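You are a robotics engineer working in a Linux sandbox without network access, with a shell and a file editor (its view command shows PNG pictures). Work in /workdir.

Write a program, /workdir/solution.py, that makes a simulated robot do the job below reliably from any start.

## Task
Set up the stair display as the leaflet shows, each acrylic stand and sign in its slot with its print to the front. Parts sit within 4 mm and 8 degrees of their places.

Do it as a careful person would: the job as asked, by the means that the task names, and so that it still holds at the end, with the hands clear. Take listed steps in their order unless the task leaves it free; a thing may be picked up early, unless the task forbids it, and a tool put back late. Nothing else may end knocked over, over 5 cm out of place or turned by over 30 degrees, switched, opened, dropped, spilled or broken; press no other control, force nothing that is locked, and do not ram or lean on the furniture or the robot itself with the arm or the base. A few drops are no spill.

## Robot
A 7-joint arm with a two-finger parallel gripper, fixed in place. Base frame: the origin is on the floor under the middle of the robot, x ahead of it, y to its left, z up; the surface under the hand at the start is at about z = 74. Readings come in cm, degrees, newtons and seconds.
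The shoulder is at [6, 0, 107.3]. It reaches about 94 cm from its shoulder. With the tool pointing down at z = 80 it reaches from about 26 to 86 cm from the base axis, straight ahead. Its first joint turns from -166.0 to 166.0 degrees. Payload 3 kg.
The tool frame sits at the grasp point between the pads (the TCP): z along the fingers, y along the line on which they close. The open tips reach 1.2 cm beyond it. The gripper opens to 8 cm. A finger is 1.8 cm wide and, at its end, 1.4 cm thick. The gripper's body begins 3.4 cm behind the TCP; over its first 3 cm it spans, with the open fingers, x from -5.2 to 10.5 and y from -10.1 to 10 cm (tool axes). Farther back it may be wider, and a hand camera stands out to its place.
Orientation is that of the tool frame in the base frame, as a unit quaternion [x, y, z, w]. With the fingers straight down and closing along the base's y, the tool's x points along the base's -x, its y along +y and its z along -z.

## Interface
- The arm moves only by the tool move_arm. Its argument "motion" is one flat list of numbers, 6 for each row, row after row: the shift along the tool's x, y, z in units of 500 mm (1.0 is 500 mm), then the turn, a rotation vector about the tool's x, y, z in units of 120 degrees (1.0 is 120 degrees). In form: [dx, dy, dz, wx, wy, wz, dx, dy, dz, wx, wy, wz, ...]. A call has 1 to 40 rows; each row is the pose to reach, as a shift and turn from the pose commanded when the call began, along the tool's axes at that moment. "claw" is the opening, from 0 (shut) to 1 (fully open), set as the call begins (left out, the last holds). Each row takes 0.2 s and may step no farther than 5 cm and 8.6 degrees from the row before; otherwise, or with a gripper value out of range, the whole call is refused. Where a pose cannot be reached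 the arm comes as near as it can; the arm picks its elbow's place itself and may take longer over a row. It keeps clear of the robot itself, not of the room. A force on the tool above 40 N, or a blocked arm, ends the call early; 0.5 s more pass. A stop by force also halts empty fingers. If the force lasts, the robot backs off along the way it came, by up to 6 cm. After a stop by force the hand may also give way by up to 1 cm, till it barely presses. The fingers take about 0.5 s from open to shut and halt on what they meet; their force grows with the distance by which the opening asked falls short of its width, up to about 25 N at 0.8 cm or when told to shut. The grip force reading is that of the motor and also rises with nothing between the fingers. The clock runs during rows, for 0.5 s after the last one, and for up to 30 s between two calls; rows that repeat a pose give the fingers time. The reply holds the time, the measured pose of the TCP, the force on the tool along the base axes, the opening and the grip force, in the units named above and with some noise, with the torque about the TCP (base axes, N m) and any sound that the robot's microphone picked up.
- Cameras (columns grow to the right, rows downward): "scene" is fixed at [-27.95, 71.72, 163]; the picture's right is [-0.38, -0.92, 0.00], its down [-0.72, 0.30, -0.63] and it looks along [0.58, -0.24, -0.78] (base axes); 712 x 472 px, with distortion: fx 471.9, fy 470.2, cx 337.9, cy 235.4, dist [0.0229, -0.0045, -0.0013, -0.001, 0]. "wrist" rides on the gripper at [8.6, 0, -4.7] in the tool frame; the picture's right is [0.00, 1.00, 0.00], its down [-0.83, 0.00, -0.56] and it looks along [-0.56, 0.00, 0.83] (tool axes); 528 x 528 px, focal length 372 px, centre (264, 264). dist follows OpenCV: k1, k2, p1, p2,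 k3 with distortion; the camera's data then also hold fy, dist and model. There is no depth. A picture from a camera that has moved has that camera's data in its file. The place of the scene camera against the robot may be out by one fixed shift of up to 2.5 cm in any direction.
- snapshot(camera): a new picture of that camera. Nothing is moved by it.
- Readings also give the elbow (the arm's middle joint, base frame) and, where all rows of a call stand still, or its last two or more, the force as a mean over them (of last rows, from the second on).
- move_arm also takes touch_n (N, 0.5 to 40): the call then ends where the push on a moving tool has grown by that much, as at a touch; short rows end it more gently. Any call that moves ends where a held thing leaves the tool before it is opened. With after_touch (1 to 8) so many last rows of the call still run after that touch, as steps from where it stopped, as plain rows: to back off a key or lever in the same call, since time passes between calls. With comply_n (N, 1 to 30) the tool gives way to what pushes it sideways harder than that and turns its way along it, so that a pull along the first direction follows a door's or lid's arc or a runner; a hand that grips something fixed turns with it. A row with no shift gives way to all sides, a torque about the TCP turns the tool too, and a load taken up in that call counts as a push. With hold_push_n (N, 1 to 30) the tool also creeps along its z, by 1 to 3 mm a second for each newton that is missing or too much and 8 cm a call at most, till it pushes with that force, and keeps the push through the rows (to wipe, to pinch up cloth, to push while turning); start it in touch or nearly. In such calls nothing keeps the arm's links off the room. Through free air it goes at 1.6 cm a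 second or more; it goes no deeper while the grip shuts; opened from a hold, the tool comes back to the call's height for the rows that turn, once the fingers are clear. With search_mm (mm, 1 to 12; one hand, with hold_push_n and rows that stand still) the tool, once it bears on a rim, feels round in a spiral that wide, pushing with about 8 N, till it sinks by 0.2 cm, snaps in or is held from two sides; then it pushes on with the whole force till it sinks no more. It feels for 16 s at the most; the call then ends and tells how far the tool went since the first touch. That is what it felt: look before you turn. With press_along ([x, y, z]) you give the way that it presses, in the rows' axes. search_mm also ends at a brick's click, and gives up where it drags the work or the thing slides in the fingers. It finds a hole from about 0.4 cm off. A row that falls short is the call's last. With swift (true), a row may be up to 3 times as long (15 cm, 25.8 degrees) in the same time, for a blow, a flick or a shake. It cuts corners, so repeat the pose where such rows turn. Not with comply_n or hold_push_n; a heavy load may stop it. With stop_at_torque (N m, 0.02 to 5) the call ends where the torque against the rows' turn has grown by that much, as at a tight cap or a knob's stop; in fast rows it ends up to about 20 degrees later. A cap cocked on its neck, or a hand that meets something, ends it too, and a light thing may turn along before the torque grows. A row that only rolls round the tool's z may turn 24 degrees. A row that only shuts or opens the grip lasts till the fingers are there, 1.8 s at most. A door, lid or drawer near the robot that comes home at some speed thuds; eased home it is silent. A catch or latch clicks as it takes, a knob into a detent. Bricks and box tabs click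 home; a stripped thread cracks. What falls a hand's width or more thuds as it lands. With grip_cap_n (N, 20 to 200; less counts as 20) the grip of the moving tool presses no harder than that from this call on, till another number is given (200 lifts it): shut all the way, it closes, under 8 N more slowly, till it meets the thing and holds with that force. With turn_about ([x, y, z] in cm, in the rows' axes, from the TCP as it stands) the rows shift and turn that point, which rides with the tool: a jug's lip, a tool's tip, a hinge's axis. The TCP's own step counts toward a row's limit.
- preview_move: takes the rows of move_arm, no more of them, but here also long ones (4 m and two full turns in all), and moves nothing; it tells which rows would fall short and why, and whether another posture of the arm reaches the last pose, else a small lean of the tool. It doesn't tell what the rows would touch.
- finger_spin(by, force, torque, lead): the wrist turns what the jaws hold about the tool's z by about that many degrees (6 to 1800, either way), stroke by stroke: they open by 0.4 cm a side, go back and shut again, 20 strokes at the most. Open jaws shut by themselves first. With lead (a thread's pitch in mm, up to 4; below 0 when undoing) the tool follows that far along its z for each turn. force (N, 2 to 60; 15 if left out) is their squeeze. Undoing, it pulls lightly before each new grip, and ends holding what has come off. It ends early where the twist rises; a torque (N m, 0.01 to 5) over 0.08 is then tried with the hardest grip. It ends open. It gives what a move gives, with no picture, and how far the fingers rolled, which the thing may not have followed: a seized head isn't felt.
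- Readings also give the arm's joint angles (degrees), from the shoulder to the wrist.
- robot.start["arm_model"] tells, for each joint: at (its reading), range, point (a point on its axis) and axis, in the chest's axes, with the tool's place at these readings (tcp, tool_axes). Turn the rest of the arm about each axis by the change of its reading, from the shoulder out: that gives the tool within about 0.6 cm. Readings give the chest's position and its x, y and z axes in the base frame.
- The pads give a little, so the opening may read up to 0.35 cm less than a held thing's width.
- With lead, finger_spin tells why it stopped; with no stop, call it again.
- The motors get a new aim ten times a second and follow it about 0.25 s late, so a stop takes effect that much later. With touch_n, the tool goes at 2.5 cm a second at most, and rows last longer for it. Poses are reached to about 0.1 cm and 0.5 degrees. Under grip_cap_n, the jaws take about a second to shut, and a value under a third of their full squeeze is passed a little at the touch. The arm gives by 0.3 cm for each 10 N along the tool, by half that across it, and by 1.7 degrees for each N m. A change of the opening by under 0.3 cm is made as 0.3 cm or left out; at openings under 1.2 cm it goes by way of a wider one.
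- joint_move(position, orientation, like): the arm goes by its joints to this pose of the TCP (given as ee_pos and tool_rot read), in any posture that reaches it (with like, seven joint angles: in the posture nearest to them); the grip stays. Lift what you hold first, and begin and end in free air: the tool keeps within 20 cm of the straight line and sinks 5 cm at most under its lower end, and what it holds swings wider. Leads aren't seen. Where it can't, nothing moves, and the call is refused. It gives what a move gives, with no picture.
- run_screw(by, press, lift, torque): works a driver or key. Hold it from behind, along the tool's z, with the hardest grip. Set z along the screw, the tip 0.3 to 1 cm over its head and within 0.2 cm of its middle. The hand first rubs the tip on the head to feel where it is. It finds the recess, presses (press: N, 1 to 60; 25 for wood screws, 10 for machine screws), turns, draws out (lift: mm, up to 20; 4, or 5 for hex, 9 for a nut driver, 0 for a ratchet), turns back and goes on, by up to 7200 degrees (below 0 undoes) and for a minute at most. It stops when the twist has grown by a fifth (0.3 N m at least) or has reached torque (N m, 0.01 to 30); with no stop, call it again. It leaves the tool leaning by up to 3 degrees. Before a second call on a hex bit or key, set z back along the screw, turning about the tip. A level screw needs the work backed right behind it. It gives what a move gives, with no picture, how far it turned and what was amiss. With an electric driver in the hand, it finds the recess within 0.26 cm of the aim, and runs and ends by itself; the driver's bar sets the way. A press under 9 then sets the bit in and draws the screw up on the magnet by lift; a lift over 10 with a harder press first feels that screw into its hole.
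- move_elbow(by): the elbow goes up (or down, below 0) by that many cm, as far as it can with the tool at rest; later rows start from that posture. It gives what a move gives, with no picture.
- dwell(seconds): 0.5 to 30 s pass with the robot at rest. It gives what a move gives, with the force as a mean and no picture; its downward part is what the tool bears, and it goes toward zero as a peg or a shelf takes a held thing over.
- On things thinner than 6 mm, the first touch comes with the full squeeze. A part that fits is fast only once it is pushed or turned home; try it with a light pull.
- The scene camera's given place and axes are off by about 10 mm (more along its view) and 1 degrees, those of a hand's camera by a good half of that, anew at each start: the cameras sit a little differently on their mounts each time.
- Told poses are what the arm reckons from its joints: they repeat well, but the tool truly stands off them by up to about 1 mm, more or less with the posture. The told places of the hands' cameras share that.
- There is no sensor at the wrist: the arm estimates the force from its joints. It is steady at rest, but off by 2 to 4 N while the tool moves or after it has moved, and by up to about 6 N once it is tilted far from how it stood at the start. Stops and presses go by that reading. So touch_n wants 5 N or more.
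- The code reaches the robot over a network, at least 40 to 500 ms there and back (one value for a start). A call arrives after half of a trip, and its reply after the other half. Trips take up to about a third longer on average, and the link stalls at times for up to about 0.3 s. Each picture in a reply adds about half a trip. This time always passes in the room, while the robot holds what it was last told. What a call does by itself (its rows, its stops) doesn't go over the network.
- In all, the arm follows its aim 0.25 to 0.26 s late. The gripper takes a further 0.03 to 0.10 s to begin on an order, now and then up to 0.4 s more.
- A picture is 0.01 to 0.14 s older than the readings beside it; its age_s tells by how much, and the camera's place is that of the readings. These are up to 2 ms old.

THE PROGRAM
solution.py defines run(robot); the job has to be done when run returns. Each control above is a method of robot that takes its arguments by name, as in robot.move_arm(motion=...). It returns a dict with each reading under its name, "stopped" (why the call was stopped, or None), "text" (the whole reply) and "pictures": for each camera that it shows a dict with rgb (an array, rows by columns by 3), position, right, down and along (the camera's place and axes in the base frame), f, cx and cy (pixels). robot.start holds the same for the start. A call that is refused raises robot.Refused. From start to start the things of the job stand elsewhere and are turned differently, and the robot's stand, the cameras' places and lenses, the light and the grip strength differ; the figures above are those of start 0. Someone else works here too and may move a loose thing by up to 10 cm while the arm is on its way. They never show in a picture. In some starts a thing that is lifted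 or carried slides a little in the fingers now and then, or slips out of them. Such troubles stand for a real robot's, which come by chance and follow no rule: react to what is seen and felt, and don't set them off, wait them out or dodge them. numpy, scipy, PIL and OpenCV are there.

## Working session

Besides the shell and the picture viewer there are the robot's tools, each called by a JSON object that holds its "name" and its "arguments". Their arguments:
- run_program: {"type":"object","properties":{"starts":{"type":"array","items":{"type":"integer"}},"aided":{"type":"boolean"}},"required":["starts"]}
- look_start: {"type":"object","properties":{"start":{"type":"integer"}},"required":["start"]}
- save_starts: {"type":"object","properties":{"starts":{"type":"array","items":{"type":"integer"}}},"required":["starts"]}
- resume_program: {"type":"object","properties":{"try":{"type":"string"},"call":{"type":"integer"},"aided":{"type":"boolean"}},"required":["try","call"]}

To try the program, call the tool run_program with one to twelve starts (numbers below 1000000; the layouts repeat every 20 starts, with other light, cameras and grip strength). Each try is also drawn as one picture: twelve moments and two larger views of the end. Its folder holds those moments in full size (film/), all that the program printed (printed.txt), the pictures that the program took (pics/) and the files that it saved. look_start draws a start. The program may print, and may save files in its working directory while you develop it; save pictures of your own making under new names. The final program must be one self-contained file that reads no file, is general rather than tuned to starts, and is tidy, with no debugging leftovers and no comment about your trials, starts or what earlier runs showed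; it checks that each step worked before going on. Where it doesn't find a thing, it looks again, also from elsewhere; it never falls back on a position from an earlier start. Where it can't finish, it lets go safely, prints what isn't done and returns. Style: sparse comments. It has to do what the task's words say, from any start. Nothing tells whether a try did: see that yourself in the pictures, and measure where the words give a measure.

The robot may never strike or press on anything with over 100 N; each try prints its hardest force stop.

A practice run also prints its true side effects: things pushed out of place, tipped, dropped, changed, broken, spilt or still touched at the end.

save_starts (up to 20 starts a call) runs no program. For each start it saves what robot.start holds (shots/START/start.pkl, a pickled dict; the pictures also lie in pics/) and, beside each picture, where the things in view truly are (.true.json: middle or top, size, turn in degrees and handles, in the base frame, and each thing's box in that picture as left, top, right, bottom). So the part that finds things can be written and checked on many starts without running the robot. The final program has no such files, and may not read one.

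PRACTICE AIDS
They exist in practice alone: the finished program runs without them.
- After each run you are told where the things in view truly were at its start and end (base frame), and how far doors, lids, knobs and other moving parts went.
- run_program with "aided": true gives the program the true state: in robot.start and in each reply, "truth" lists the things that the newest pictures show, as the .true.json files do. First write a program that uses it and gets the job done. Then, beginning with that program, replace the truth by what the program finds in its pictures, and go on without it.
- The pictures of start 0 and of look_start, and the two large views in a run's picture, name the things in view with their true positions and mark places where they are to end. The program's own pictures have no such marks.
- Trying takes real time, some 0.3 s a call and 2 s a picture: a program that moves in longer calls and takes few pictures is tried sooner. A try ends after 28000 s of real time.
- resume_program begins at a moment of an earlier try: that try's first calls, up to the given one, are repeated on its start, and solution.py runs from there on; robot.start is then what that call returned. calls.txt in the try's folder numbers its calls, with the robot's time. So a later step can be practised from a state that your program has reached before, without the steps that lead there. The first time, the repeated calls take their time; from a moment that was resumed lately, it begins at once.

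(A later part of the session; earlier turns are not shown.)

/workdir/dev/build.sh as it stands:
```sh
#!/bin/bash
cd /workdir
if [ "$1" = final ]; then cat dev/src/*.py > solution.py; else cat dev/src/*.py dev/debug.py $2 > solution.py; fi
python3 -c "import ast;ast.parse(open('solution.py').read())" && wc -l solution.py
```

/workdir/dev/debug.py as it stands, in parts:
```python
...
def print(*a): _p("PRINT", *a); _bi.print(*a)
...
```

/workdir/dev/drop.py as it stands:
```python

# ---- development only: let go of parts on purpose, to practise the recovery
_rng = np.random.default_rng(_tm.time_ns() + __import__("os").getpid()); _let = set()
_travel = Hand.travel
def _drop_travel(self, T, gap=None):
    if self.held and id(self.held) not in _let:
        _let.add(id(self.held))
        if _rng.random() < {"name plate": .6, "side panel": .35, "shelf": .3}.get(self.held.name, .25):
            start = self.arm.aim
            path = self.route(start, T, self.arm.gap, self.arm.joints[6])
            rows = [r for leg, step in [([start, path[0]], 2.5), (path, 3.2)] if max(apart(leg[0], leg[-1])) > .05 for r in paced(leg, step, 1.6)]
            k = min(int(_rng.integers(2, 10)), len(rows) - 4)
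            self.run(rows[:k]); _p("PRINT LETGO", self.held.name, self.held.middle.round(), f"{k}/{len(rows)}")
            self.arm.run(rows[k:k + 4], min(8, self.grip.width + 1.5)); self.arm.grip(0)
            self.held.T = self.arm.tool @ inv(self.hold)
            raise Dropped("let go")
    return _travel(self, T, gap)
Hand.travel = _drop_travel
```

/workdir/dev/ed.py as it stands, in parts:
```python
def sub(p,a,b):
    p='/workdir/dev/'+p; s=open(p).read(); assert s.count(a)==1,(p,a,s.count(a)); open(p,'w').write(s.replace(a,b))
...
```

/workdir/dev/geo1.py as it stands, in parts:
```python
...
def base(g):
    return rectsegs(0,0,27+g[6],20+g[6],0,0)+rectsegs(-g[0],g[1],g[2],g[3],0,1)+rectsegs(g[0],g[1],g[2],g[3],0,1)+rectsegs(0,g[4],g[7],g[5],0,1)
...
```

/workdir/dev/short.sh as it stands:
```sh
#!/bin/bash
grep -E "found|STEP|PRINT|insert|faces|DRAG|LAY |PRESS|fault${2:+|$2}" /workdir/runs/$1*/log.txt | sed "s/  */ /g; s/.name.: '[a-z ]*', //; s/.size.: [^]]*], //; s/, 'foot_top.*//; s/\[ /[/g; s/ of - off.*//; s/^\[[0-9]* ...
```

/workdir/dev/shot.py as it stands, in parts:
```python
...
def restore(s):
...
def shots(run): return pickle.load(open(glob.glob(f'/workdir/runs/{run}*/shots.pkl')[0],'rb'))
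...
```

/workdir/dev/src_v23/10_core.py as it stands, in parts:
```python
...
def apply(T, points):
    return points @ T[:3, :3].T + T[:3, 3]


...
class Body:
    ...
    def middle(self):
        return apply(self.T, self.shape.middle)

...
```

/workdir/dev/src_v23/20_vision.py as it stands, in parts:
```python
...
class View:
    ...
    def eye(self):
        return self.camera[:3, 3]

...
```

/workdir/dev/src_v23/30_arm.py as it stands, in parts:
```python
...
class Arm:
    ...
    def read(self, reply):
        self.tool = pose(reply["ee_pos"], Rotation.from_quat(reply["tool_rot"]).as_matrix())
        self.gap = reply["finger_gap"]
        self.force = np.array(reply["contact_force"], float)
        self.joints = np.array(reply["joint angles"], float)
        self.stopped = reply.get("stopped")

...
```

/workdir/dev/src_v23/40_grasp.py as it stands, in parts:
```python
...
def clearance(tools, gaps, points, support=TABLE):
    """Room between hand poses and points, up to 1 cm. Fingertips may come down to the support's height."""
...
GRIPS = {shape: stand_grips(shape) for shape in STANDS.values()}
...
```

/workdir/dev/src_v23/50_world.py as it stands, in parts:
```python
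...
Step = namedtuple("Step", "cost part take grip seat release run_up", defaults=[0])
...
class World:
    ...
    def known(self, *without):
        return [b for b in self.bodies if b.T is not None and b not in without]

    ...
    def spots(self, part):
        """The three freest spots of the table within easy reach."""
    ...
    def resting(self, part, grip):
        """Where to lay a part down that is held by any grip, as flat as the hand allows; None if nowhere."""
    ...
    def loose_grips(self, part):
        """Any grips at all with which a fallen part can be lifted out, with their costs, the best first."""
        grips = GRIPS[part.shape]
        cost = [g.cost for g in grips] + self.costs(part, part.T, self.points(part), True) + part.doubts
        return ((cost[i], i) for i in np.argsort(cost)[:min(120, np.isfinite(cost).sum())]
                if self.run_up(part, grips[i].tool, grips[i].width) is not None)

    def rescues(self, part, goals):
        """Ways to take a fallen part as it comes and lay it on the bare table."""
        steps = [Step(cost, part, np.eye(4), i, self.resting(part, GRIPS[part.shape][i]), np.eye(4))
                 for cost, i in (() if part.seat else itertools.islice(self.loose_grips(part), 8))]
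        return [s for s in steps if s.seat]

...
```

```bash
cd /workdir/dev && python3 - <<'E'
exec(open('ed.py').read())
sub('src/50_world.py', '''        """Ways to take a fallen part as it comes and lay it on the bare table."""
        steps = [Step(cost, part, np.eye(4), i, self.resting(part, GRIPS[part.shape][i]), np.eye(4))
                 for cost, i in (() if part.seat else itertools.islice(self.loose_grips(part), 8))]
''','''        """Ways to take a fallen part as it comes and lay it on a free spot, unless it lies on one."""
        if part.seat or any(np.linalg.norm(spot - part.middle[:2]) < 3 for spot in self.spots(part)):
            return []
        steps = [Step(cost, part, np.eye(4), i, self.resting(part, GRIPS[part.shape][i]), np.eye(4))
                 for cost, i in itertools.islice(self.loose_grips(part), 8)]
''')
E
cd /workdir; dev/build.sh; python3 dev/t32.py 035_start816:71:fish 035_start817:91:cat;  dev/short.sh 035_start821 "LAY" | grep -A150 "LETGO star" | grep -v "insert True\|faces" | cut -c1-150
```

```text
2167 solution.py
[1906, 1426, 1882, 1450, 1018, 1882, 1882, 1880, 1930, 1800, 1920, 1500]
035_start816:71:fish [ 49.  -37.1  74.2] spots [[49.0, -37.0], [45.0, 45.0], [63.0, -37.0]]
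   blockers []
   time 0.0 0.5
035_start817:91:cat [61.1  6.9 74.2] spots [[61.0, 7.0], [63.0, -7.0], [73.0, 15.0]]
   blockers []
   time 0.0 0.6
p61] PRINT LETGO star [46. 26. 85.] 8/19
p61] PRINT star: let go
p80] PRINT the star is not to be seen
p87] found star [45.32 26.8 78.15] [68.1 -84.6 41.9] None [{centre: [45.3, 26.8, 78.1], yaw: -81.0, tilt: 82
p87] STEP star c9.2 w0.5 tcp[1.2 4.8 0. ] tilt39/45 -> (shelf, 2, 1) True rel0.5/4 up2 
p103] found star [44.58 26.54 77.54] [26.2 101.8 104.6] None [{centre: [45.3, 26.8, 78.1], yaw: -81.0, tilt: 82
p103] PRINT star: it has been moved
p105] STEP star c7.1 w0.5 tcp[1.2 5.4 0. ] tilt38/40 -> None False rel0.0/0 up0 rough
p127] found star [45.33 26.79 78.16] [68. -84.8 41.6] None [{centre: [45.3, 26.8, 78.1], yaw: -81.0, tilt: 82
p127] PRINT star: it has been moved
p129] STEP star c9.2 w0.5 tcp[1.2 4.8 0. ] tilt39/45 -> (shelf, 2, 1) True rel0.5/4 up2 
p151] PRINT star: the star is not to be seen
p151] STEP fish c0.2 w0.5 tcp[0. 4.4 0. ] tilt0/0 -> (shelf, 2, 2) True rel0.0/0 up0 
p158] found fish [45.46 25.86 77.8 ] [97.8 -24.8 -20.5] None [{centre: [45.4, 25.8, 77.7], yaw: -28.0, tilt: 10
p158] PRINT fish: it was not in its slot
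p160] STEP fish c0.9 w0.5 tcp[0. 4.4 0. ] tilt10/0 -> (shelf, 2, 2) True rel0.0/0 up2 
p161] PRINT fish: the grip missed
p163] PRINT fish: no way to grip it
p163] STEP cat c1.6 w0.5 tcp[-1.1 5.5 0. ] tilt30/30 -> (shelf, 1, 0) True rel0.0/0 up0 
p167] STEP rabbit c0.0 w0.5 tcp[0. 5.5 0. ] tilt0/0 -> (shelf, 1, 1) True rel0.0/0 up0 
p171] STEP bear c0.5 w0.5 tcp[0. 4.7 0. ] tilt0/0 -> (shelf, 1, 2) True rel0.0/0 up0 
p175] STEP frog c2.4 w4.1 tcp[0. 3.5 -0.1] tilt35/35 -> (shelf, 0, 0) True rel0.0/0 up0 
p176] PRINT LETGO frog [53. 23. 83.] 4/41
p176] PRINT frog: let go
p181] found frog [54.44 18.14 76.36] [154.9 91.7 0. ] None [{centre: [54.4, 18.2, 76.3], yaw: 61.0, tilt: 90
p183] STEP frog c18.8 w4.1 tcp[0. 3.6 -1.3] tilt35/55 -> (shelf, 2, 2) False rel0.0/0 up0 
p185] PRINT frog: the frog slipped out of the fingers
p190] found frog [54.05 18.38 76.38] [155.5 90.7 0. ] None [{centre: [54.0, 18.4, 76.3], yaw: 61.0, tilt: 90
p192] STEP frog c18.1 w4.1 tcp[0. 3.6 -1.3] tilt35/55 -> (shelf, 2, 2) False rel0.0/0 up0 
p198] STEP frog c2.2 w4.1 tcp[0. 3.5 -0.1] tilt35/35 -> (shelf, 0, 0) True rel0.0/0 up0 
p202] STEP bird c3.6 w4.1 tcp[0. 3.6 -0.1] tilt35/35 -> (shelf, 0, 2) True rel0.0/0 up0 
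p206] STEP price c3.3 w4.8 tcp[0. 5.5 0. ] tilt24/24 -> (shelf, 0, 1) True rel0.0/0 up0 
p219] PRINT star: the star is not to be seen
p225] found fish [45.46 25.85 77.78] [98. -24.7 -20.5] None [{centre: [45.4, 25.8, 77.7], yaw: -28.0, tilt: 10
p225] DRAG fish False
p225] PRINT fish: no way to grip it
p248] found star [45.16 26.49 78.17] [59.5 -83.9 38.5] None [{centre: [45.2, 26.5, 78.1], yaw: -76.0, tilt: 81
p248] STEP star c1.3 w6.0 tcp[-0.1 3. 0. ] tilt12/15 -> None False rel0.0/0 up2 rough
p250] LAY [75. 7.98 76.06] [158.2 -0. 85.9]
p256] found star [75.92 4.94 74.25] [179.9 -4.5 -0. ] None [{centre: [75.9, 5.0, 74.2], yaw: -3.0, tilt: 90
p256] LAY done
p261] found star [75.9 4.97 74.25] [179.9 -4.4 -0. ] None [{centre: [75.9, 5.0, 74.2], yaw: -3.0, tilt: 90
p261] STEP star c6.1 w4.6 tcp[0. 4.6 -1.3] tilt45/45 -> (shelf, 2, 1) True rel0.4/0 up0 
p277] found fish [45.45 25.88 77.79] [97.2 -23.8 -20.7] None [{centre: [45.5, 25.9, 77.7], yaw: -28.0, tilt: 9
p277] STEP fish c0.8 w0.5 tcp[0. 4.4 0. ] tilt9/0 -> (shelf, 2, 2) True rel0.0/0 up2 
p284] STEP plate c6.7 w0.5 tcp[0. 4. 0.] tilt0/7 -> front True rel0.8/7 up0 
p285] PRINT LETGO plate [59. 36. 84.] 4/21
p285] PRINT plate: let go
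p292] found plate [57.72 34.3 76.34] [175. -42. -0.] None [{centre: [57.7, 34.3, 76.3], yaw: -27.0, tilt: 90
p294] STEP plate c30.7 w4.0 tcp[4.1 2. -1.3] tilt48/42 -> tray False rel0.0/0 up0 
p302] STEP plate c20.9 w0.5 tcp[3.8 3. 0. ] tilt55/35 -> tray False rel0.0/0 up0 
p306] STEP plate c6.7 w0.5 tcp[0. 4. 0.] tilt0/7 -> front True rel0.8/7 up0 
p312] PRINT The display is set up.
```

```bash
cd /workdir; python3 dev/res.py 035_start817 87
```

```text
2176 solution.py
call 291 []
```

{"name": "resume_program", "arguments": {"try": "035_start817", "call": 291, "aided": true}}

```text
start 817: the program ran to its end; ended at 974 s after 160 calls; force stops 0; side effects: none; picture: runs/036_start817/film.png
truly, at the start (base frame, cm): display base middle [39.7, 62.6, 75.1], turned -133.0 degrees; stepped side panel middle [13.3, 74.2, 80.6], turned -38.0 degrees; stepped side panel middle [16.9, 78.9, 80.6], turned -38.0 degrees; slotted shelf middle [3.8, 49.9, 74.5], turned 139.0 degrees; slotted shelf middle [8.1, 55.7, 74.5], turned -45.0 degrees; slotted shelf middle [12.3, 62.5, 74.5], turned -43.0 degrees; frog acrylic stand middle [48.0, 32.1, 77.9], turned -51.0 degrees; price sign middle [58.9, 30.7, 77.7], turned -51.0 degrees; bird acrylic stand middle [48.7, 43.0, 77.7], turned -51.0 degrees; cat acrylic stand middle [47.3, 21.1, 78.0], turned -51.0 degrees; rabbit acrylic stand middle [53.8, 36.9, 78.3], turned -51.0 degrees; bear acrylic stand middle [37.1, 33.5, 77.9], turned -51.0 degrees; cloud acrylic stand middle [53.1, 25.9, 77.7], turned -51.0 degrees; star acrylic stand middle [42.2, 27.3, 78.0], turned -51.0 degrees; fish acrylic stand middle [43.0, 38.2, 77.7], turned -51.0 degrees; name plate middle [59.5, 41.5, 77.0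], turned -51.0 degrees
truly, at the end (base frame, cm): display base middle [39.7, 62.6, 75.1], turned -133.0 degrees; stepped side panel middle [33.1, 53.9, 80.4], turned -43.0 degrees; stepped side panel middle [47.9, 69.6, 80.4], turned -43.0 degrees; slotted shelf middle [36.6, 65.4, 78.3], turned -133.0 degrees; slotted shelf middle [40.4, 61.9, 81.9], turned -133.0 degrees; slotted shelf middle [44.2, 58.3, 85.5], turned -133.0 degrees; frog acrylic stand middle [41.0, 70.1, 80.6], turned -133.0 degrees; price sign middle [36.6, 65.4, 80.5], turned -133.0 degrees; bird acrylic stand middle [32.2, 60.7, 80.5], turned -134.0 degrees; cat acrylic stand middle [44.7, 66.5, 84.4], turned -133.0 degrees; rabbit acrylic stand middle [40.4, 61.9, 84.7], turned -133.0 degrees; bear acrylic stand middle [36.0, 57.2, 84.2], turned -133.0 degrees; cloud acrylic stand middle [48.5, 63.0, 87.7], turned -133.0 degrees; star acrylic stand middle [44.2, 58.4, 88.0], turned -133.0 degrees; fish acrylic stand middle [39.8, 53.6, 87.7], turned -133.0 degrees; name plate middle [33.5, 68.3, 76.8], turned -133.0 degrees
cat: no way to grip it
The display is set up.
```

```bash
cd /workdir; dev/short.sh 036_start817 | grep "STEP\|PRINT" | cut -c1-120; dev/build.sh dev dev/drop.py
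```

```text
p0] PRINT cat: no way to grip it
p0] STEP rabbit c1.7 w4.1 tcp[0. 3.9 0. ] tilt8/8 -> (shelf, 1, 1) True rel0.0/0 up0 
p4] STEP bear c2.6 w0.5 tcp[-0.5 5.6 0. ] tilt15/15 -> (shelf, 1, 2) True rel0.4/0 up0 
p8] STEP frog c1.4 w4.1 tcp[0. 3.5 0. ] tilt15/15 -> (shelf, 0, 0) True rel0.0/0 up0 
p12] STEP bird c4.0 w4.1 tcp[0. 3.9 0. ] tilt8/8 -> (shelf, 0, 2) True rel0.0/0 up0 
p16] STEP price c4.0 w4.8 tcp[0. 5.5 0. ] tilt15/15 -> (shelf, 0, 1) True rel0.0/0 up0 
p25] STEP cat c19.1 w4.1 tcp[0. 3.9 -1.3] tilt50/40 -> (tray, 7) False rel0.0/0 up0 
p32] STEP cat c1.7 w0.5 tcp[0.6 6. 0. ] tilt15/15 -> (shelf, 1, 0) True rel0.0/0 up0 
p36] STEP plate c6.7 w0.5 tcp[0. 4. 0.] tilt0/7 -> front True rel0.8/7 up0 
p42] PRINT The display is set up.
2185 solution.py
```

{"name": "run_program", "arguments": {"starts": [822,823,824,825,826,827], "aided": true}}

```text
start 822: the program ran to its end; ended at 752 s after 415 calls; force stops 0; side effects: none; picture: runs/037_start822/film.png
truly, at the start (base frame, cm): display base middle [61.3, 16.9, 75.1], turned -39.0 degrees; stepped side panel middle [68.4, 53.8, 80.6], turned -89.0 degrees; stepped side panel middle [74.4, 54.0, 80.6], turned -89.0 degrees; slotted shelf middle [42.4, 50.7, 74.5], turned -86.0 degrees; slotted shelf middle [50.1, 56.0, 74.5], turned -86.0 degrees; slotted shelf middle [62.4, 49.5, 74.5], turned -90.0 degrees; frog acrylic stand middle [59.4, -16.4, 77.9], turned -86.0 degrees; price sign middle [67.5, -23.7, 77.7], turned -86.0 degrees; bird acrylic stand middle [66.2, -7.8, 77.7], turned -86.0 degrees; cat acrylic stand middle [52.5, -24.9, 78.0], turned -86.0 degrees; rabbit acrylic stand middle [66.9, -15.8, 78.3], turned -86.0 degrees; bear acrylic stand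 middle [51.3, -9.0, 77.9], turned -86.0 degrees; cloud acrylic stand middle [60.0, -24.3, 77.7], turned -86.0 degrees; star acrylic stand middle [51.9, -16.9, 78.0], turned -86.0 degrees; fish acrylic stand middle [58.8, -8.4, 77.7], turned -86.0 degrees; name plate middle [74.1, -15.2, 77.0], turned -86.0 degrees
truly, at the end (base frame, cm): display base middle [61.3, 16.9, 75.1], turned -39.0 degrees; stepped side panel middle [53.7, 24.6, 80.4], turned 51.0 degrees; stepped side panel middle [70.5, 11.0, 80.4], turned 51.0 degrees; slotted shelf middle [62.0, 17.7, 81.9], turned 141.0 degrees; slotted shelf middle [58.8, 13.6, 78.3], turned 141.0 degrees; slotted shelf middle [65.3, 21.7, 85.5], turned -39.0 degrees; frog acrylic stand middle [53.8, 17.6, 80.6], turned -39.0 degrees; price sign middle [58.7, 13.6, 80.5], turned -39.0 degrees; bird acrylic stand middle [63.8, 9.5, 80.5], turned -39.0 degrees; cat acrylic stand middle [57.0, 21.7, 84.4], turned -39.0 degrees; rabbit acrylic stand middle [62.1, 17.7, 84.7], turned -39.0 degrees; bear acrylic stand middle [67.0, 13.7, 84.2], turned -39.0 degrees; cloud acrylic stand middle [60.3, 25.7, 87.7], turned -38.0 degrees; star acrylic stand middle [65.3, 21.7, 88.0], turned -39.0 degrees; fish acrylic stand middle [70.3, 17.7, 87.7], turned -39.0 degrees; name plate middle [56.0, 10.2, 76.8], turned -39.0 degrees
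shelf: let go
cloud: let go
price: let go
The display is set up.

start 823: the program ran to its end; ended at 1568 s after 734 calls; force stops 0; side effects: none; picture: runs/037_start823/film.png
truly, at the start (base frame, cm): display base middle [48.6, 52.9, 75.1], turned 142.0 degrees; stepped side panel middle [33.4, 83.2, 80.6], turned -63.0 degrees; stepped side panel middle [38.7, 86.0, 80.6], turned -63.0 degrees; slotted shelf middle [9.1, 65.0, 74.5], turned -49.0 degrees; slotted shelf middle [20.0, 67.0, 74.5], turned -51.0 degrees; slotted shelf middle [21.4, 76.5, 74.5], turned -43.0 degrees; frog acrylic stand middle [69.4, 26.0, 77.9], turned -47.0 degrees; price sign middle [80.3, 25.3, 77.7], turned -47.0 degrees; bird acrylic stand middle [69.3, 36.9, 77.7], turned -47.0 degrees; cat acrylic stand middle [69.4, 15.0, 78.0], turned -47.0 degrees; rabbit acrylic stand middle [74.8, 31.1, 78.3], turned -47.0 degrees; bear acrylic stand middle [58.4, 26.6, 77.9], turned -47.0 degrees; cloud acrylic stand middle [74.9, 20.2, 77.7], turned -47.0 degrees; star acrylic stand middle [63.9, 20.8, 78.0], turned -47.0 degrees; fish acrylic stand middle [63.9, 31.7, 77.7], turned -47.0 degrees; name plate middle [80.1, 36.1, 77.0], turned -47.0 degrees
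truly, at the end (base frame, cm): display base middle [48.6, 52.9, 75.1], turned 142.0 degrees; stepped side panel middle [56.4, 45.3, 80.4], turned -128.0 degrees; stepped side panel middle [39.4, 58.6, 80.4], turned -128.0 degrees; slotted shelf middle [51.3, 56.1, 78.3], turned 142.0 degrees; slotted shelf middle [48.1, 52.1, 81.9], turned 142.0 degrees; slotted shelf middle [44.9, 48.0, 85.5], turned -38.0 degrees; frog acrylic stand middle [56.3, 52.1, 80.6], turned 142.0 degrees; price sign middle [51.2, 56.1, 80.5], turned 142.0 degrees; bird acrylic stand middle [46.2, 60.0, 80.5], turned 142.0 degrees; cat acrylic stand middle [53.1, 48.1, 84.4], turned 142.0 degrees; rabbit acrylic stand middle [48.1, 52.1, 84.7], turned 142.0 degrees; bear acrylic stand middle [43.1, 56.0, 84.2], turned 142.0 degrees; cloud acrylic stand middle [50.0, 44.0, 87.7], turned 142.0 degrees; star acrylic stand middle [44.8, 48.0, 88.0], turned 142.0 degrees; fish acrylic stand middle [39.8, 52.0, 87.7], turned 142.0 degrees; name plate middle [53.8, 59.6, 76.8], turned 142.0 degrees
shelf: let go
shelf: let go
cloud: let go
star: let go
fish: the fish slipped out of the fingers
cat: let go
cat: the cat slipped out of the fingers
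cat: the cat slipped out of the fingers
bear: let go
frog: let go
frog: the frog slipped out of the fingers
The display is set up.

start 824: the program ran to its end; ended at 970 s after 518 calls; force stops 0; side effects: none; picture: runs/037_start824/film.png
truly, at the start (base frame, cm): display base middle [63.7, 25.6, 75.1], turned 0.0 degrees; stepped side panel middle [74.5, 50.1, 80.6], turned -76.0 degrees; stepped side panel middle [80.3, 51.5, 80.6], turned -76.0 degrees; slotted shelf middle [42.7, 59.5, 74.5], turned -93.0 degrees; slotted shelf middle [51.1, 53.0, 74.5], turned -88.0 degrees; slotted shelf middle [59.6, 59.5, 74.5], turned -84.0 degrees; frog acrylic stand middle [56.3, -10.6, 77.9], turned -81.0 degrees; price sign middle [64.9, -17.3, 77.7], turned -81.0 degrees; bird acrylic stand middle [62.5, -1.5, 77.7], turned -81.0 degrees; cat acrylic stand middle [50.1, -19.6, 78.0], turned -81.0 degrees; rabbit acrylic stand middle [63.7, -9.4, 78.3], turned -81.0 degrees; bear acrylic stand middle [47.7, -3.8, 77.9], turned -81.0 degrees; cloud acrylic stand middle [57.5, -18.5, 77.7], turned -81.0 degrees; star acrylic stand middle [48.9, -11.7, 78.0], turned -81.0 degrees; fish acrylic stand middle [55.1, -2.7, 77.7], turned -81.0 degrees; name plate middle [70.9, -8.3, 77.0], turned -81.0 degrees
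truly, at the end (base frame, cm): display base middle [63.7, 25.6, 75.1], turned 0.0 degrees; stepped side panel middle [53.0, 26.8, 80.4], turned 90.0 degrees; stepped side panel middle [74.6, 26.8, 80.4], turned 90.0 degrees; slotted shelf middle [63.7, 26.6, 81.9], turned 180.0 degrees; slotted shelf middle [63.8, 21.5, 78.3], turned 180.0 degrees; slotted shelf middle [63.8, 31.8, 85.5], turned 0.0 degrees; frog acrylic stand middle [57.4, 21.5, 80.6], turned 0.0 degrees; price sign middle [63.8, 21.5, 80.5], turned 0.0 degrees; bird acrylic stand middle [70.1, 21.4, 80.5], turned 0.0 degrees; cat acrylic stand middle [57.3, 26.7, 84.4], turned 0.0 degrees; rabbit acrylic stand middle [63.7, 26.6, 84.7], turned 0.0 degrees; bear acrylic stand middle [70.1, 26.6, 84.2], turned 0.0 degrees; cloud acrylic stand middle [57.4, 31.8, 87.7], turned 0.0 degrees; star acrylic stand middle [63.8, 31.8, 88.0], turned 0.0 degrees; fish acrylic stand middle [70.2, 31.8, 87.7], turned 0.0 degrees; name plate middle [63.7, 17.1, 76.8], turned 0.0 degrees
side panel: the side panel slipped out of the fingers
side panel: the side panel slipped out of the fingers
fish: let go
bear: let go
name plate: let go
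The display is set up.

start 825: the program ran to its end; ended at 966 s after 469 calls; force stops 0; side effects: none; picture: runs/037_start825/film.png
truly, at the start (base frame, cm): display base middle [36.1, 46.1, 75.1], turned 35.0 degrees; stepped side panel middle [25.3, 71.3, 80.6], turned -30.0 degrees; stepped side panel middle [28.3, 76.5, 80.6], turned -30.0 degrees; slotted shelf middle [2.4, 57.6, 74.5], turned -40.0 degrees; slotted shelf middle [10.2, 60.0, 74.5], turned -45.0 degrees; slotted shelf middle [17.3, 65.4, 74.5], turned -51.0 degrees; frog acrylic stand middle [59.0, 20.0, 77.9], turned -58.0 degrees; price sign middle [69.6, 17.2, 77.7], turned -58.0 degrees; bird acrylic stand middle [61.1, 30.7, 77.7], turned -58.0 degrees; cat acrylic stand middle [56.9, 9.2, 78.0], turned -58.0 degrees; rabbit acrylic stand middle [65.4, 24.0, 78.3], turned -58.0 degrees; bear acrylic stand middle [48.4, 22.8, 77.9], turned -58.0 degrees; cloud acrylic stand middle [63.3, 13.2, 77.7], turned -58.0 degrees; star acrylic stand middle [52.7, 16.0, 78.0], turned -58.0 degrees; fish acrylic stand middle [54.8, 26.7, 77.7], turned -58.0 degrees; name plate middle [71.6, 27.8, 77.0], turned -58.0 degrees
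truly, at the end (base frame, cm): display base middle [36.1, 46.1, 75.1], turned 35.0 degrees; stepped side panel middle [44.4, 53.2, 80.4], turned 125.0 degrees; stepped side panel middle [26.5, 41.0, 80.4], turned 125.0 degrees; slotted shelf middle [38.5, 42.7, 78.3], turned -146.0 degrees; slotted shelf middle [32.6, 51.2, 85.5], turned -146.0 degrees; slotted shelf middle [35.5, 47.0, 81.9], turned -146.0 degrees; frog acrylic stand middle [33.3, 39.1, 80.6], turned 34.0 degrees; price sign middle [38.6, 42.7, 80.5], turned 35.0 degrees; bird acrylic stand middle [43.8, 46.4, 80.5], turned 34.0 degrees; cat acrylic stand middle [30.3, 43.4, 84.4], turned 35.0 degrees; rabbit acrylic stand middle [35.6, 47.0, 84.7], turned 35.0 degrees; bear acrylic stand middle [40.8, 50.6, 84.2], turned 34.0 degrees; cloud acrylic stand middle [27.4, 47.6, 87.7], turned 34.0 degrees; star acrylic stand middle [32.6, 51.2, 88.0], turned 35.0 degrees; fish acrylic stand middle [37.9, 54.9, 87.7], turned 34.0 degrees; name plate middle [41.0, 39.1, 76.8], turned 35.0 degrees
shelf: let go
shelf: let go
bear: let go
bird: let go
The display is set up.

start 826: the program ran to its end; ended at 448 s after 241 calls; force stops 0; side effects: none; picture: runs/037_start826/film.png
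truly, at the start (base frame, cm): display base middle [60.1, 17.8, 75.1], turned -43.0 degrees; stepped side panel middle [71.5, 53.8, 80.6], turned -93.0 degrees; stepped side panel middle [77.5, 53.5, 80.6], turned -93.0 degrees; slotted shelf middle [47.5, 54.1, 74.5], turned -89.0 degrees; slotted shelf middle [56.7, 54.0, 74.5], turned -90.0 degrees; slotted shelf middle [64.1, 53.9, 74.5], turned -93.0 degrees; frog acrylic stand middle [63.6, -13.7, 77.9], turned -84.0 degrees; price sign middle [71.9, -20.9, 77.7], turned -84.0 degrees; bird acrylic stand middle [70.2, -5.0, 77.7], turned -84.0 degrees; cat acrylic stand middle [56.9, -22.4, 78.0], turned -84.0 degrees; rabbit acrylic stand middle [71.0, -12.9, 78.3], turned -84.0 degrees; bear acrylic stand middle [55.3, -6.5, 77.9], turned -84.0 degrees; cloud acrylic stand middle [64.4, -21.7, 77.7], turned -84.0 degrees; star acrylic stand middle [56.1, -14.5, 78.0], turned -84.0 degrees; fish acrylic stand middle [62.8, -5.8, 77.7], turned -84.0 degrees; name plate middle [78.3, -12.2, 77.0], turned -84.0 degrees
truly, at the end (base frame, cm): display base middle [60.1, 17.8, 75.1], turned -43.0 degrees; stepped side panel middle [52.9, 25.9, 80.4], turned 47.0 degrees; stepped side panel middle [88.6, 47.9, 74.4], turned -108.0 degrees; slotted shelf middle [47.5, 54.1, 74.5], turned -89.0 degrees; slotted shelf middle [56.7, 54.0, 74.5], turned -90.0 degrees; slotted shelf middle [64.1, 53.9, 74.5], turned -93.0 degrees; frog acrylic stand middle [63.6, -13.7, 77.9], turned -84.0 degrees; price sign middle [71.9, -20.9, 77.7], turned -84.0 degrees; bird acrylic stand middle [70.2, -5.0, 77.7], turned -84.0 degrees; cat acrylic stand middle [56.9, -22.4, 78.0], turned -84.0 degrees; rabbit acrylic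 stand middle [71.0, -12.9, 78.3], turned -84.0 degrees; bear acrylic stand middle [55.3, -6.5, 77.9], turned -84.0 degrees; cloud acrylic stand middle [64.4, -21.7, 77.7], turned -84.0 degrees; star acrylic stand middle [56.1, -14.5, 78.0], turned -84.0 degrees; fish acrylic stand middle [62.8, -5.8, 77.7], turned -84.0 degrees; name plate middle [78.3, -12.2, 77.0], turned -84.0 degrees
side panel: let go
no place to look from
side panel: no place to look from
side panel: no place to look from
side panel: no place to look from
side panel: no place to look from
side panel: no place to look from
side panel: no place to look from
side panel: no place to look from
side panel: no place to look from
side panel: no place to look from
side panel: no place to look from
side panel: no place to look from
side panel: no place to look from
side panel: no place to look from
side panel: no place to look from
side panel: no place to look from
Not in place: side panel, shelf, shelf, shelf, cloud, star, fish, cat, rabbit, bear, frog, bird, price, name plate

start 827: the program ran to its end; ended at 1208 s after 601 calls; force stops 0; side effects: none; picture: runs/037_start827/film.png
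truly, at the start (base frame, cm): display base middle [39.3, 46.8, 75.1], turned 66.0 degrees; stepped side panel middle [29.0, 80.6, 80.6], turned -54.0 degrees; stepped side panel middle [33.8, 84.2, 80.6], turned -54.0 degrees; slotted shelf middle [6.0, 59.6, 74.5], turned -54.0 degrees; slotted shelf middle [8.0, 70.4, 74.5], turned 140.0 degrees; slotted shelf middle [18.7, 77.4, 74.5], turned -40.0 degrees; frog acrylic stand middle [63.7, 28.5, 77.9], turned -50.0 degrees; price sign middle [74.6, 27.2, 77.7], turned -50.0 degrees; bird acrylic stand middle [64.3, 39.5, 77.7], turned -50.0 degrees; cat acrylic stand middle [63.0, 17.6, 78.0], turned -50.0 degrees; rabbit acrylic stand middle [69.4, 33.3, 78.3], turned -50.0 degrees; bear acrylic stand middle [52.8, 29.9, 77.9], turned -50.0 degrees; cloud acrylic stand middle [68.8, 22.4, 77.7], turned -50.0 degrees; star acrylic stand middle [57.9, 23.8, 78.0], turned -50.0 degrees; fish acrylic stand middle [58.6, 34.7, 77.7], turned -50.0 degrees; name plate middle [75.1, 38.0, 77.0], turned -50.0 degrees
truly, at the end (base frame, cm): display base middle [38.2, 46.9, 75.1], turned 65.0 degrees; stepped side panel middle [32.6, 37.6, 80.4], turned 155.0 degrees; stepped side panel middle [41.7, 57.2, 80.4], turned 155.0 degrees; slotted shelf middle [42.0, 45.1, 78.3], turned -115.0 degrees; slotted shelf middle [32.6, 49.6, 85.5], turned -115.0 degrees; slotted shelf middle [37.2, 47.3, 81.9], turned 65.0 degrees; frog acrylic stand middle [39.3, 39.4, 80.6], turned 65.0 degrees; price sign middle [42.0, 45.2, 80.5], turned 65.0 degrees; bird acrylic stand middle [44.7, 50.9, 80.5], turned 66.0 degrees; cat acrylic stand middle [34.5, 41.5, 84.4], turned 65.0 degrees; rabbit acrylic stand middle [37.2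, 47.3, 84.7], turned 65.0 degrees; bear acrylic stand middle [3.0, 69.0, 74.2], turned -90.0 degrees; cloud acrylic stand middle [29.9, 43.8, 87.7], turned 65.0 degrees; star acrylic stand middle [32.6, 49.6, 88.0], turned 65.0 degrees; fish acrylic stand middle [35.3, 55.4, 87.7], turned 65.0 degrees; name plate middle [45.9, 43.3, 76.8], turned 65.0 degrees
side panel: let go
shelf: the grip missed
shelf: it has been moved
shelf: let go
bear: let go
bear: the grip missed
bear: it has been moved
bear: something is in the fingers' way
bear: something is in the fingers' way
bear: something is in the fingers' way
bear: something is in the fingers' way
bear: something is in the fingers' way
Not in place: bear
```

```bash
cd /workdir; dev/short.sh 037_start827 "LAY" | grep -A150 "LETGO bear" | grep "bear\|LAY" | grep -v "faces" | cut -c1-150; echo; dev/short.sh 037_start826 | head -12 | cut -c1-150; echo; dev/short.sh 037_start823 "LAY" | grep "fish\|cat\|frog" | grep -v faces | cut -c1-130;  echo; dev/short.sh 037_start824 "LAY" | grep "panel" | grep -v faces | cut -c1-130
```

```text
p79] PRINT LETGO bear [52. 33. 81.] 5/20
p79] PRINT bear: let go
p84] found bear [50. 43.68 75.81] [-158.2 7.1 49.9] None [{centre: [50.0, 43.7, 75.8], yaw: -1.0, tilt: 101
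p86] STEP bear c1.5 w5.6 tcp[0. 3.3 -1.3] tilt20/15 -> None False rel0.0/0 up0 rough
p87] PRINT bear: the grip missed
p90] STEP bear c1.0 w6.0 tcp[-0.5 2.7 -1.3] tilt7/30 -> None False rel0.0/0 up0 rough
p97] found bear [50.95 43.83 74.25] [-0. -0. -152.6] None [{centre: [50.9, 43.8, 74.2], yaw: -153.0, tilt: 90
p97] PRINT bear: it has been moved
p99] STEP bear c7.9 w4.1 tcp[0. 3.7 1.3] tilt40/50 -> (shelf, 1, 2) True rel0.0/0 up0 
p100] PRINT bear: something is in the fingers way
p102] STEP bear c9.4 w4.1 tcp[0. 3.7 1.3] tilt40/50 -> (shelf, 1, 2) True rel0.0/0 up0 
p103] PRINT bear: something is in the fingers way
p105] STEP bear c10.8 w4.1 tcp[0. 3.7 1.3] tilt40/50 -> (shelf, 1, 2) True rel0.0/0 up0 
p106] PRINT bear: something is in the fingers way
p108] STEP bear c12.4 w4.1 tcp[0. 3.7 1.3] tilt40/50 -> (shelf, 1, 2) True rel0.0/0 up0 
p109] PRINT bear: something is in the fingers way
p111] STEP bear c18.1 w4.1 tcp[0. 3.6 1.2] tilt15/15 -> None False rel0.0/0 up0 
p112] PRINT bear: something is in the fingers way
p114] STEP bear c19.4 w4.1 tcp[0. 3.6 1.2] tilt15/15 -> None False rel0.0/0 up0 
p116] LAY [2.16 67. 74.25] [-0. -0. -90.]
p118] LAY done
p118] STEP bear c16.1 w4.1 tcp[0. 3.6 1. ] tilt0/0 -> None False rel0.0/0 up0 
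p120] LAY [0.16 69. 74.25] [-0. -0. -90.]
p122] LAY done
p122] STEP bear c16.1 w4.1 tcp[0. 3.6 1. ] tilt0/0 -> None False rel0.0/0 up0 
p124] LAY [5.01 71.01 74.25] [0. 0. 135.]
p126] LAY done
p126] STEP bear c16.1 w4.1 tcp[0. 3.6 1. ] tilt0/0 -> None False rel0.0/0 up0 
p128] LAY [0.16 69. 74.25] [-0. -0. -90.]
p130] LAY done
p130] STEP bear c16.1 w4.1 tcp[0. 3.6 1. ] tilt0/0 -> None False rel0.0/0 up0 
p132] LAY [5.01 71.01 74.25] [0. 0. 135.]
p134] LAY done
p134] STEP bear c16.1 w4.1 tcp[0. 3.6 1. ] tilt0/0 -> None False rel0.0/0 up0 
p136] LAY [0.16 69. 74.25] [-0. -0. -90.]
p138] LAY done
p138] STEP bear c16.1 w4.1 tcp[0. 3.6 1. ] tilt0/0 -> None False rel0.0/0 up0 
p140] LAY [5.01 71.01 74.25] [0. 0. 135.]
p142] LAY done
p142] STEP bear c16.1 w4.1 tcp[0. 3.6 1. ] tilt0/0 -> None False rel0.0/0 up0 
p144] LAY [0.16 69. 74.25] [-0. -0. -90.]
p146] LAY done
p166] PRINT Not in place: bear

p10] STEP side panel c0.5 w5.2 tcp[5.2 9.8 -0.1] tilt20/20 -> (groove, -1) True rel0.2/0 up0 
p12] insert True left -0.01
p14] STEP side panel c1.7 w5.2 tcp[5.2 9.9 -0.2] tilt34/34 -> (groove, 1) True rel0.2/0 up0 
p15] PRINT LETGO side panel [80. 48. 85.] 8/36
p15] PRINT side panel: let go
p18] PRINT no place to look from
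p23] PRINT side panel: no place to look from
p28] PRINT side panel: no place to look from
p30] PRINT side panel: no place to look from
p32] PRINT side panel: no place to look from
p34] PRINT side panel: no place to look from
p36] PRINT side panel: no place to look from

p88] STEP fish c0.0 w0.5 tcp[0. 4.4 0. ] tilt0/0 -> (shelf, 2, 2) True rel0.0/0 up0 
p89] PRINT fish: the fish slipped out of the fingers
p95] found fish [63.93 31.81 77.72] [84.6 -36.4 -36.3] (tray, 3) [{centre: [63.9, 31.7, 77.7], yaw: -48.0, tilt: 0
p99] STEP fish c0.0 w0.5 tcp[0. 4.4 0. ] tilt0/0 -> (shelf, 2, 2) True rel0.0/0 up0 
p105] STEP cat c1.4 w0.5 tcp[-1.1 5.5 0. ] tilt30/30 -> (shelf, 1, 0) True rel0.0/0 up0 
p106] PRINT LETGO cat [69. 19. 84.] 5/30
p106] PRINT cat: let go
p111] found cat [65.88 17.89 76.32] [143.1 -109.1 -0. ] None [{centre: [65.8, 17.8, 76.3], yaw: -75.0, tilt: 90
p115] STEP cat c23.8 w4.1 tcp[0. 3.6 -1. ] tilt0/0 -> None False rel0.0/0 up0 
p117] PRINT cat: the cat slipped out of the fingers
p122] found cat [18.98 69.28 74.25] [162.4 -77.6 -0. ] None [{centre: [19.0, 69.2, 74.2], yaw: -51.0, tilt: 90
p126] STEP cat c17.3 w4.1 tcp[0. 3.9 -1.3] tilt50/40 -> (tray, 2) False rel0.0/0 up0 
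p128] PRINT cat: the cat slipped out of the fingers
p133] found cat [23.1 68.28 74.25] [154. -93.2 -0. ] None [{centre: [23.1, 68.2, 74.2], yaw: -62.0, tilt: 90
p137] STEP cat c17.3 w4.1 tcp[0. 3.9 -1.3] tilt50/40 -> (tray, 2) False rel0.0/0 up0 
p143] STEP cat c1.1 w4.1 tcp[0. 3.5 -0. ] tilt8/8 -> (shelf, 1, 0) True rel0.0/0 up0 
p175] STEP frog c2.0 w4.1 tcp[0. 3.5 -0. ] tilt15/15 -> (shelf, 0, 0) True rel0.0/0 up0 
p176] PRINT LETGO frog [68. 31. 83.] 8/31
p176] PRINT frog: let go
p181] found frog [71.27 33.62 76.28] [0. 0. -71.7] None [{centre: [71.2, 33.6, 76.3], yaw: -72.0, tilt: 90
p185] STEP frog c0.9 w5.7 tcp[0. 2.8 1.1] tilt5/0 -> None False rel0.0/0 up0 rough
p187] PRINT frog: the frog slipped out of the fingers
p192] found frog [72.39 32.63 76.26] [0. 0. -48.4] None [{centre: [72.4, 32.6, 76.3], yaw: -48.0, tilt: 90
p196] STEP frog c0.9 w5.7 tcp[0. 2.8 1.1] tilt5/0 -> None False rel0.0/0 up0 rough
p200] STEP frog c18.6 w4.1 tcp[0. 3.9 1.3] tilt50/40 -> (tray, 2) False rel0.0/0 up0 
p206] STEP frog c2.0 w4.1 tcp[0. 3.5 -0. ] tilt15/15 -> (shelf, 0, 0) True rel0.0/0 up0 

p10] STEP side panel c0.5 w5.2 tcp[5.2 9.8 -0.1] tilt20/20 -> (groove, -1) True rel0.2/0 up0 
p14] STEP side panel c13.3 w5.2 tcp[5.2 9.9 -0.2] tilt34/34 -> (groove, 1) False rel0.2/0 up0 
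p21] STEP side panel c0.0 w5.2 tcp[5.2 9.8 0. ] tilt0/1 -> (groove, 1) True rel0.2/0 up0 
p22] PRINT side panel: the side panel slipped out of the fingers
p27] found side panel [79.84 26.92 75.72] [-17.3 13.5 -104.4] None [{centre: [79.9, 26.8, 75.7], yaw: -105.0, tilt: 108
p29] STEP side panel c3.9 w4.0 tcp[-5.2 2. 1.1] tilt43/30 -> None False rel0.0/0 up0 rough
p31] PRINT side panel: the side panel slipped out of the fingers
p36] found side panel [80.02 31.29 75.47] [-24.5 14.2 -119.1] None [{centre: [80.1, 31.2, 75.4], yaw: -119.0, tilt: 110
p38] STEP side panel c24.1 w5.2 tcp[5.2 8.5 1.2] tilt24/42 -> None False rel0.0/0 up0 
p42] STEP side panel c16.8 w5.2 tcp[5.2 9. 1.1] tilt48/42 -> (rack, -1) False rel0.2/0 up0 
p47] STEP side panel c1.7 w5.2 tcp[5.2 9.8 -0.1] tilt10/10 -> (groove, 1) True rel0.2/0 up0 
```

```bash
cd /workdir; grep -n "stop:" runs/037_start827/log.txt | grep "p10[0-9]\|p11[0-5]" | cut -c1-200; python3 dev/shot.py 037_start827 a 95,96,99,111 1 2
```

```text
264:[338 681s p100]   stop: stopped in row 11: the force on the tool changed by as much  [] [51.37, 43.03, 76.82] [-0.6, 1.1, -1.7] 5.68
281:[350 712s p103]   stop: stopped in row 11: the force on the tool changed by as much  [] [51.39, 43.04, 76.82] [0.3, 1.3, -1.9] 5.68
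298:[362 742s p106]   stop: stopped in row 11: the force on the tool changed by as much  [] [51.32, 43.08, 76.87] [0.9, 0.9, 0.5] 5.68
315:[374 774s p109]   stop: stopped in row 11: the force on the tool changed by as much  [] [51.43, 43.02, 76.75] [1.0, 0.1, -0.9] 5.68
332:[386 810s p112]   stop: stopped in row 7: the force on the tool changed by as much a [] [51.25, 43.14, 77.18] [-0.3, -0.1, 1.2] 5.28
```

View /workdir/v/a.png

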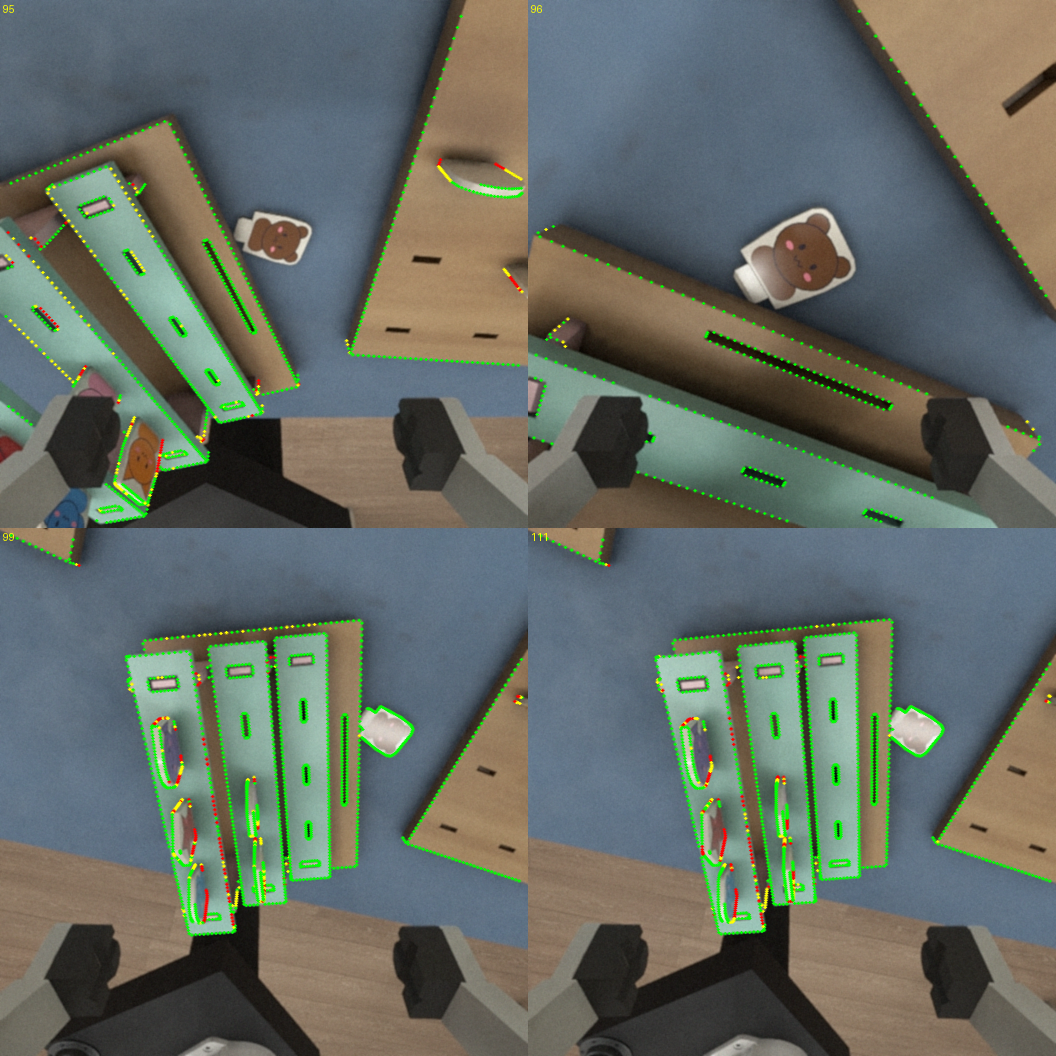

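```bash
cd /workdir; dev/build.sh; cat > dev/t45.py <<'E'
exec(open('/workdir/dev/t32.py').read())
S=shots('037_start827')
for i,p,g in ((99,[51.37,43.03,76.82],5.68),(111,[51.25,43.14,77.18],5.28)):
    v,w=restore(S[i]); part=[q for q in w.parts if q.name=='bear'][0]
    T=S[i]['tool'].copy(); print(S[i]['call'],T.round(2))
    for dz in (1,.5,0,-.3,-.6,-1,-1.4):
        T[:3,3]=np.array(p)+dz*Z
        print(dz,[(b.name,round(float(c),2)) for b in w.known() for c in clearance(T[None],[g],apply(b.T,b.shape.points)) if c<.99 and c<clearance(T[None],[g],np.zeros((1,3)))[0]])
    print([t for t in S[i]['truth'] if 'base' in t['name']], w.base.middle)
E
python3 dev/t45.py; sed -n 255,266p runs/037_start827/log.txt | cut -c1-200
```

```text
2167 solution.py
336 [[-0.36  0.89 -0.29 51.37]
 [ 0.68  0.46  0.57 43.03]
 [ 0.64  0.   -0.77 80.91]
 [ 0.    0.    0.    1.  ]]
1 [('base', 0.77)]
0.5 [('base', 0.44)]
0 [('base', 0.19), ('tray', 0.88)]
-0.3 [('base', 0.0), ('tray', 0.65), ('bear', 0.94)]
-0.6 [('base', 0.13), ('tray', 0.47), ('bear', 0.81)]
-1 [('base', 0.18), ('tray', 0.29), ('bear', 0.78), ('bird', 0.94)]
-1.4 [('base', 0.12), ('tray', 0.03), ('bear', 0.78), ('bird', 0.69)]
[{'name': 'display base', 'centre': [38.2, 46.9, 75.1], 'size': [27.0, 20.0, 2.2], 'yaw': 65.0, 'tilt': 0, 'foot_top_z': [74.0, 76.2]}] [38.185071   46.90871504 75.06675382]
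384 [[-0.45  0.89 -0.12 51.22]
 [ 0.86  0.46  0.23 43.17]
 [ 0.26 -0.   -0.97 79.35]
 [ 0.    0.    0.    1.  ]]
1 []
0.5 [('base', 0.62)]
0 [('base', 0.14)]
-0.3 [('base', 0.11)]
-0.6 [('base', 0.19), ('bear', 0.9)]
-1 [('base', 0.26), ('bear', 0.65)]
-1.4 [('base', 0.26), ('shelf', 0.93), ('bear', 0.56)]
[{'name': 'display base', 'centre': [38.2, 46.9, 75.1], 'size': [27.0, 20.0, 2.2], 'yaw': 65.0, 'tilt': 0, 'foot_top_z': [74.0, 76.2]}] [38.1918586  46.92081495 75.05305583]
[332 664s p99]   fit shelf+0 v2 q0.71/0.72 n487 [0.01 0.01 0.01] [-0.1  0.1 -0. ]
[332 664s p99]   fit shelf+0 v2 q0.90/0.92 n484 [ 0.01  0.01 -0.01] [ 0.  -0.1  0. ]
[332 664s p99]   fit cloud+0 v2 q0.68/0.65 n144 [0.02 0.01 0.01] [ 0.4  0.  -0. ]
[332 664s p99]   fit star+0 v2 q0.71/0.67 n149 [ 0.03 -0.    0.01] [0.6 0.1 0. ]
[332 664s p99]   fit fish+0 v2 q0.66/0.65 n176 [0.02 0.01 0.02] [ 0.1 -0.2  0.1]
[332 664s p99]   fit cat+0 v2 q0.67/0.66 n186 [-0.01  0.01  0.01] [-0.2 -0.3  0.1]
[332 664s p99]   fit rabbit+0 v2 q0.77/0.73 n170 [-0.02  0.02  0.03] [-0.1 -0.2 -0. ]
[333 664s p99] STEP bear c7.9 w4.1 tcp[0.  3.7 1.3] tilt40/50 -> ('shelf', 1, 2) True rel0.0/0 up0 
[336 677s p100]   fit bear+0 v1 q0.86/0.89 n94 [ 0.01 -0.   -0.  ] [-0.  0.  0.]
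[338 681s p100]   stop: stopped in row 11: the force on the tool changed by as much  [] [51.37, 43.03, 76.82] [-0.6, 1.1, -1.7] 5.68
[340 684s p100] PRINT bear: something is in the fingers' way
[340 684s p100] INSPECT
```

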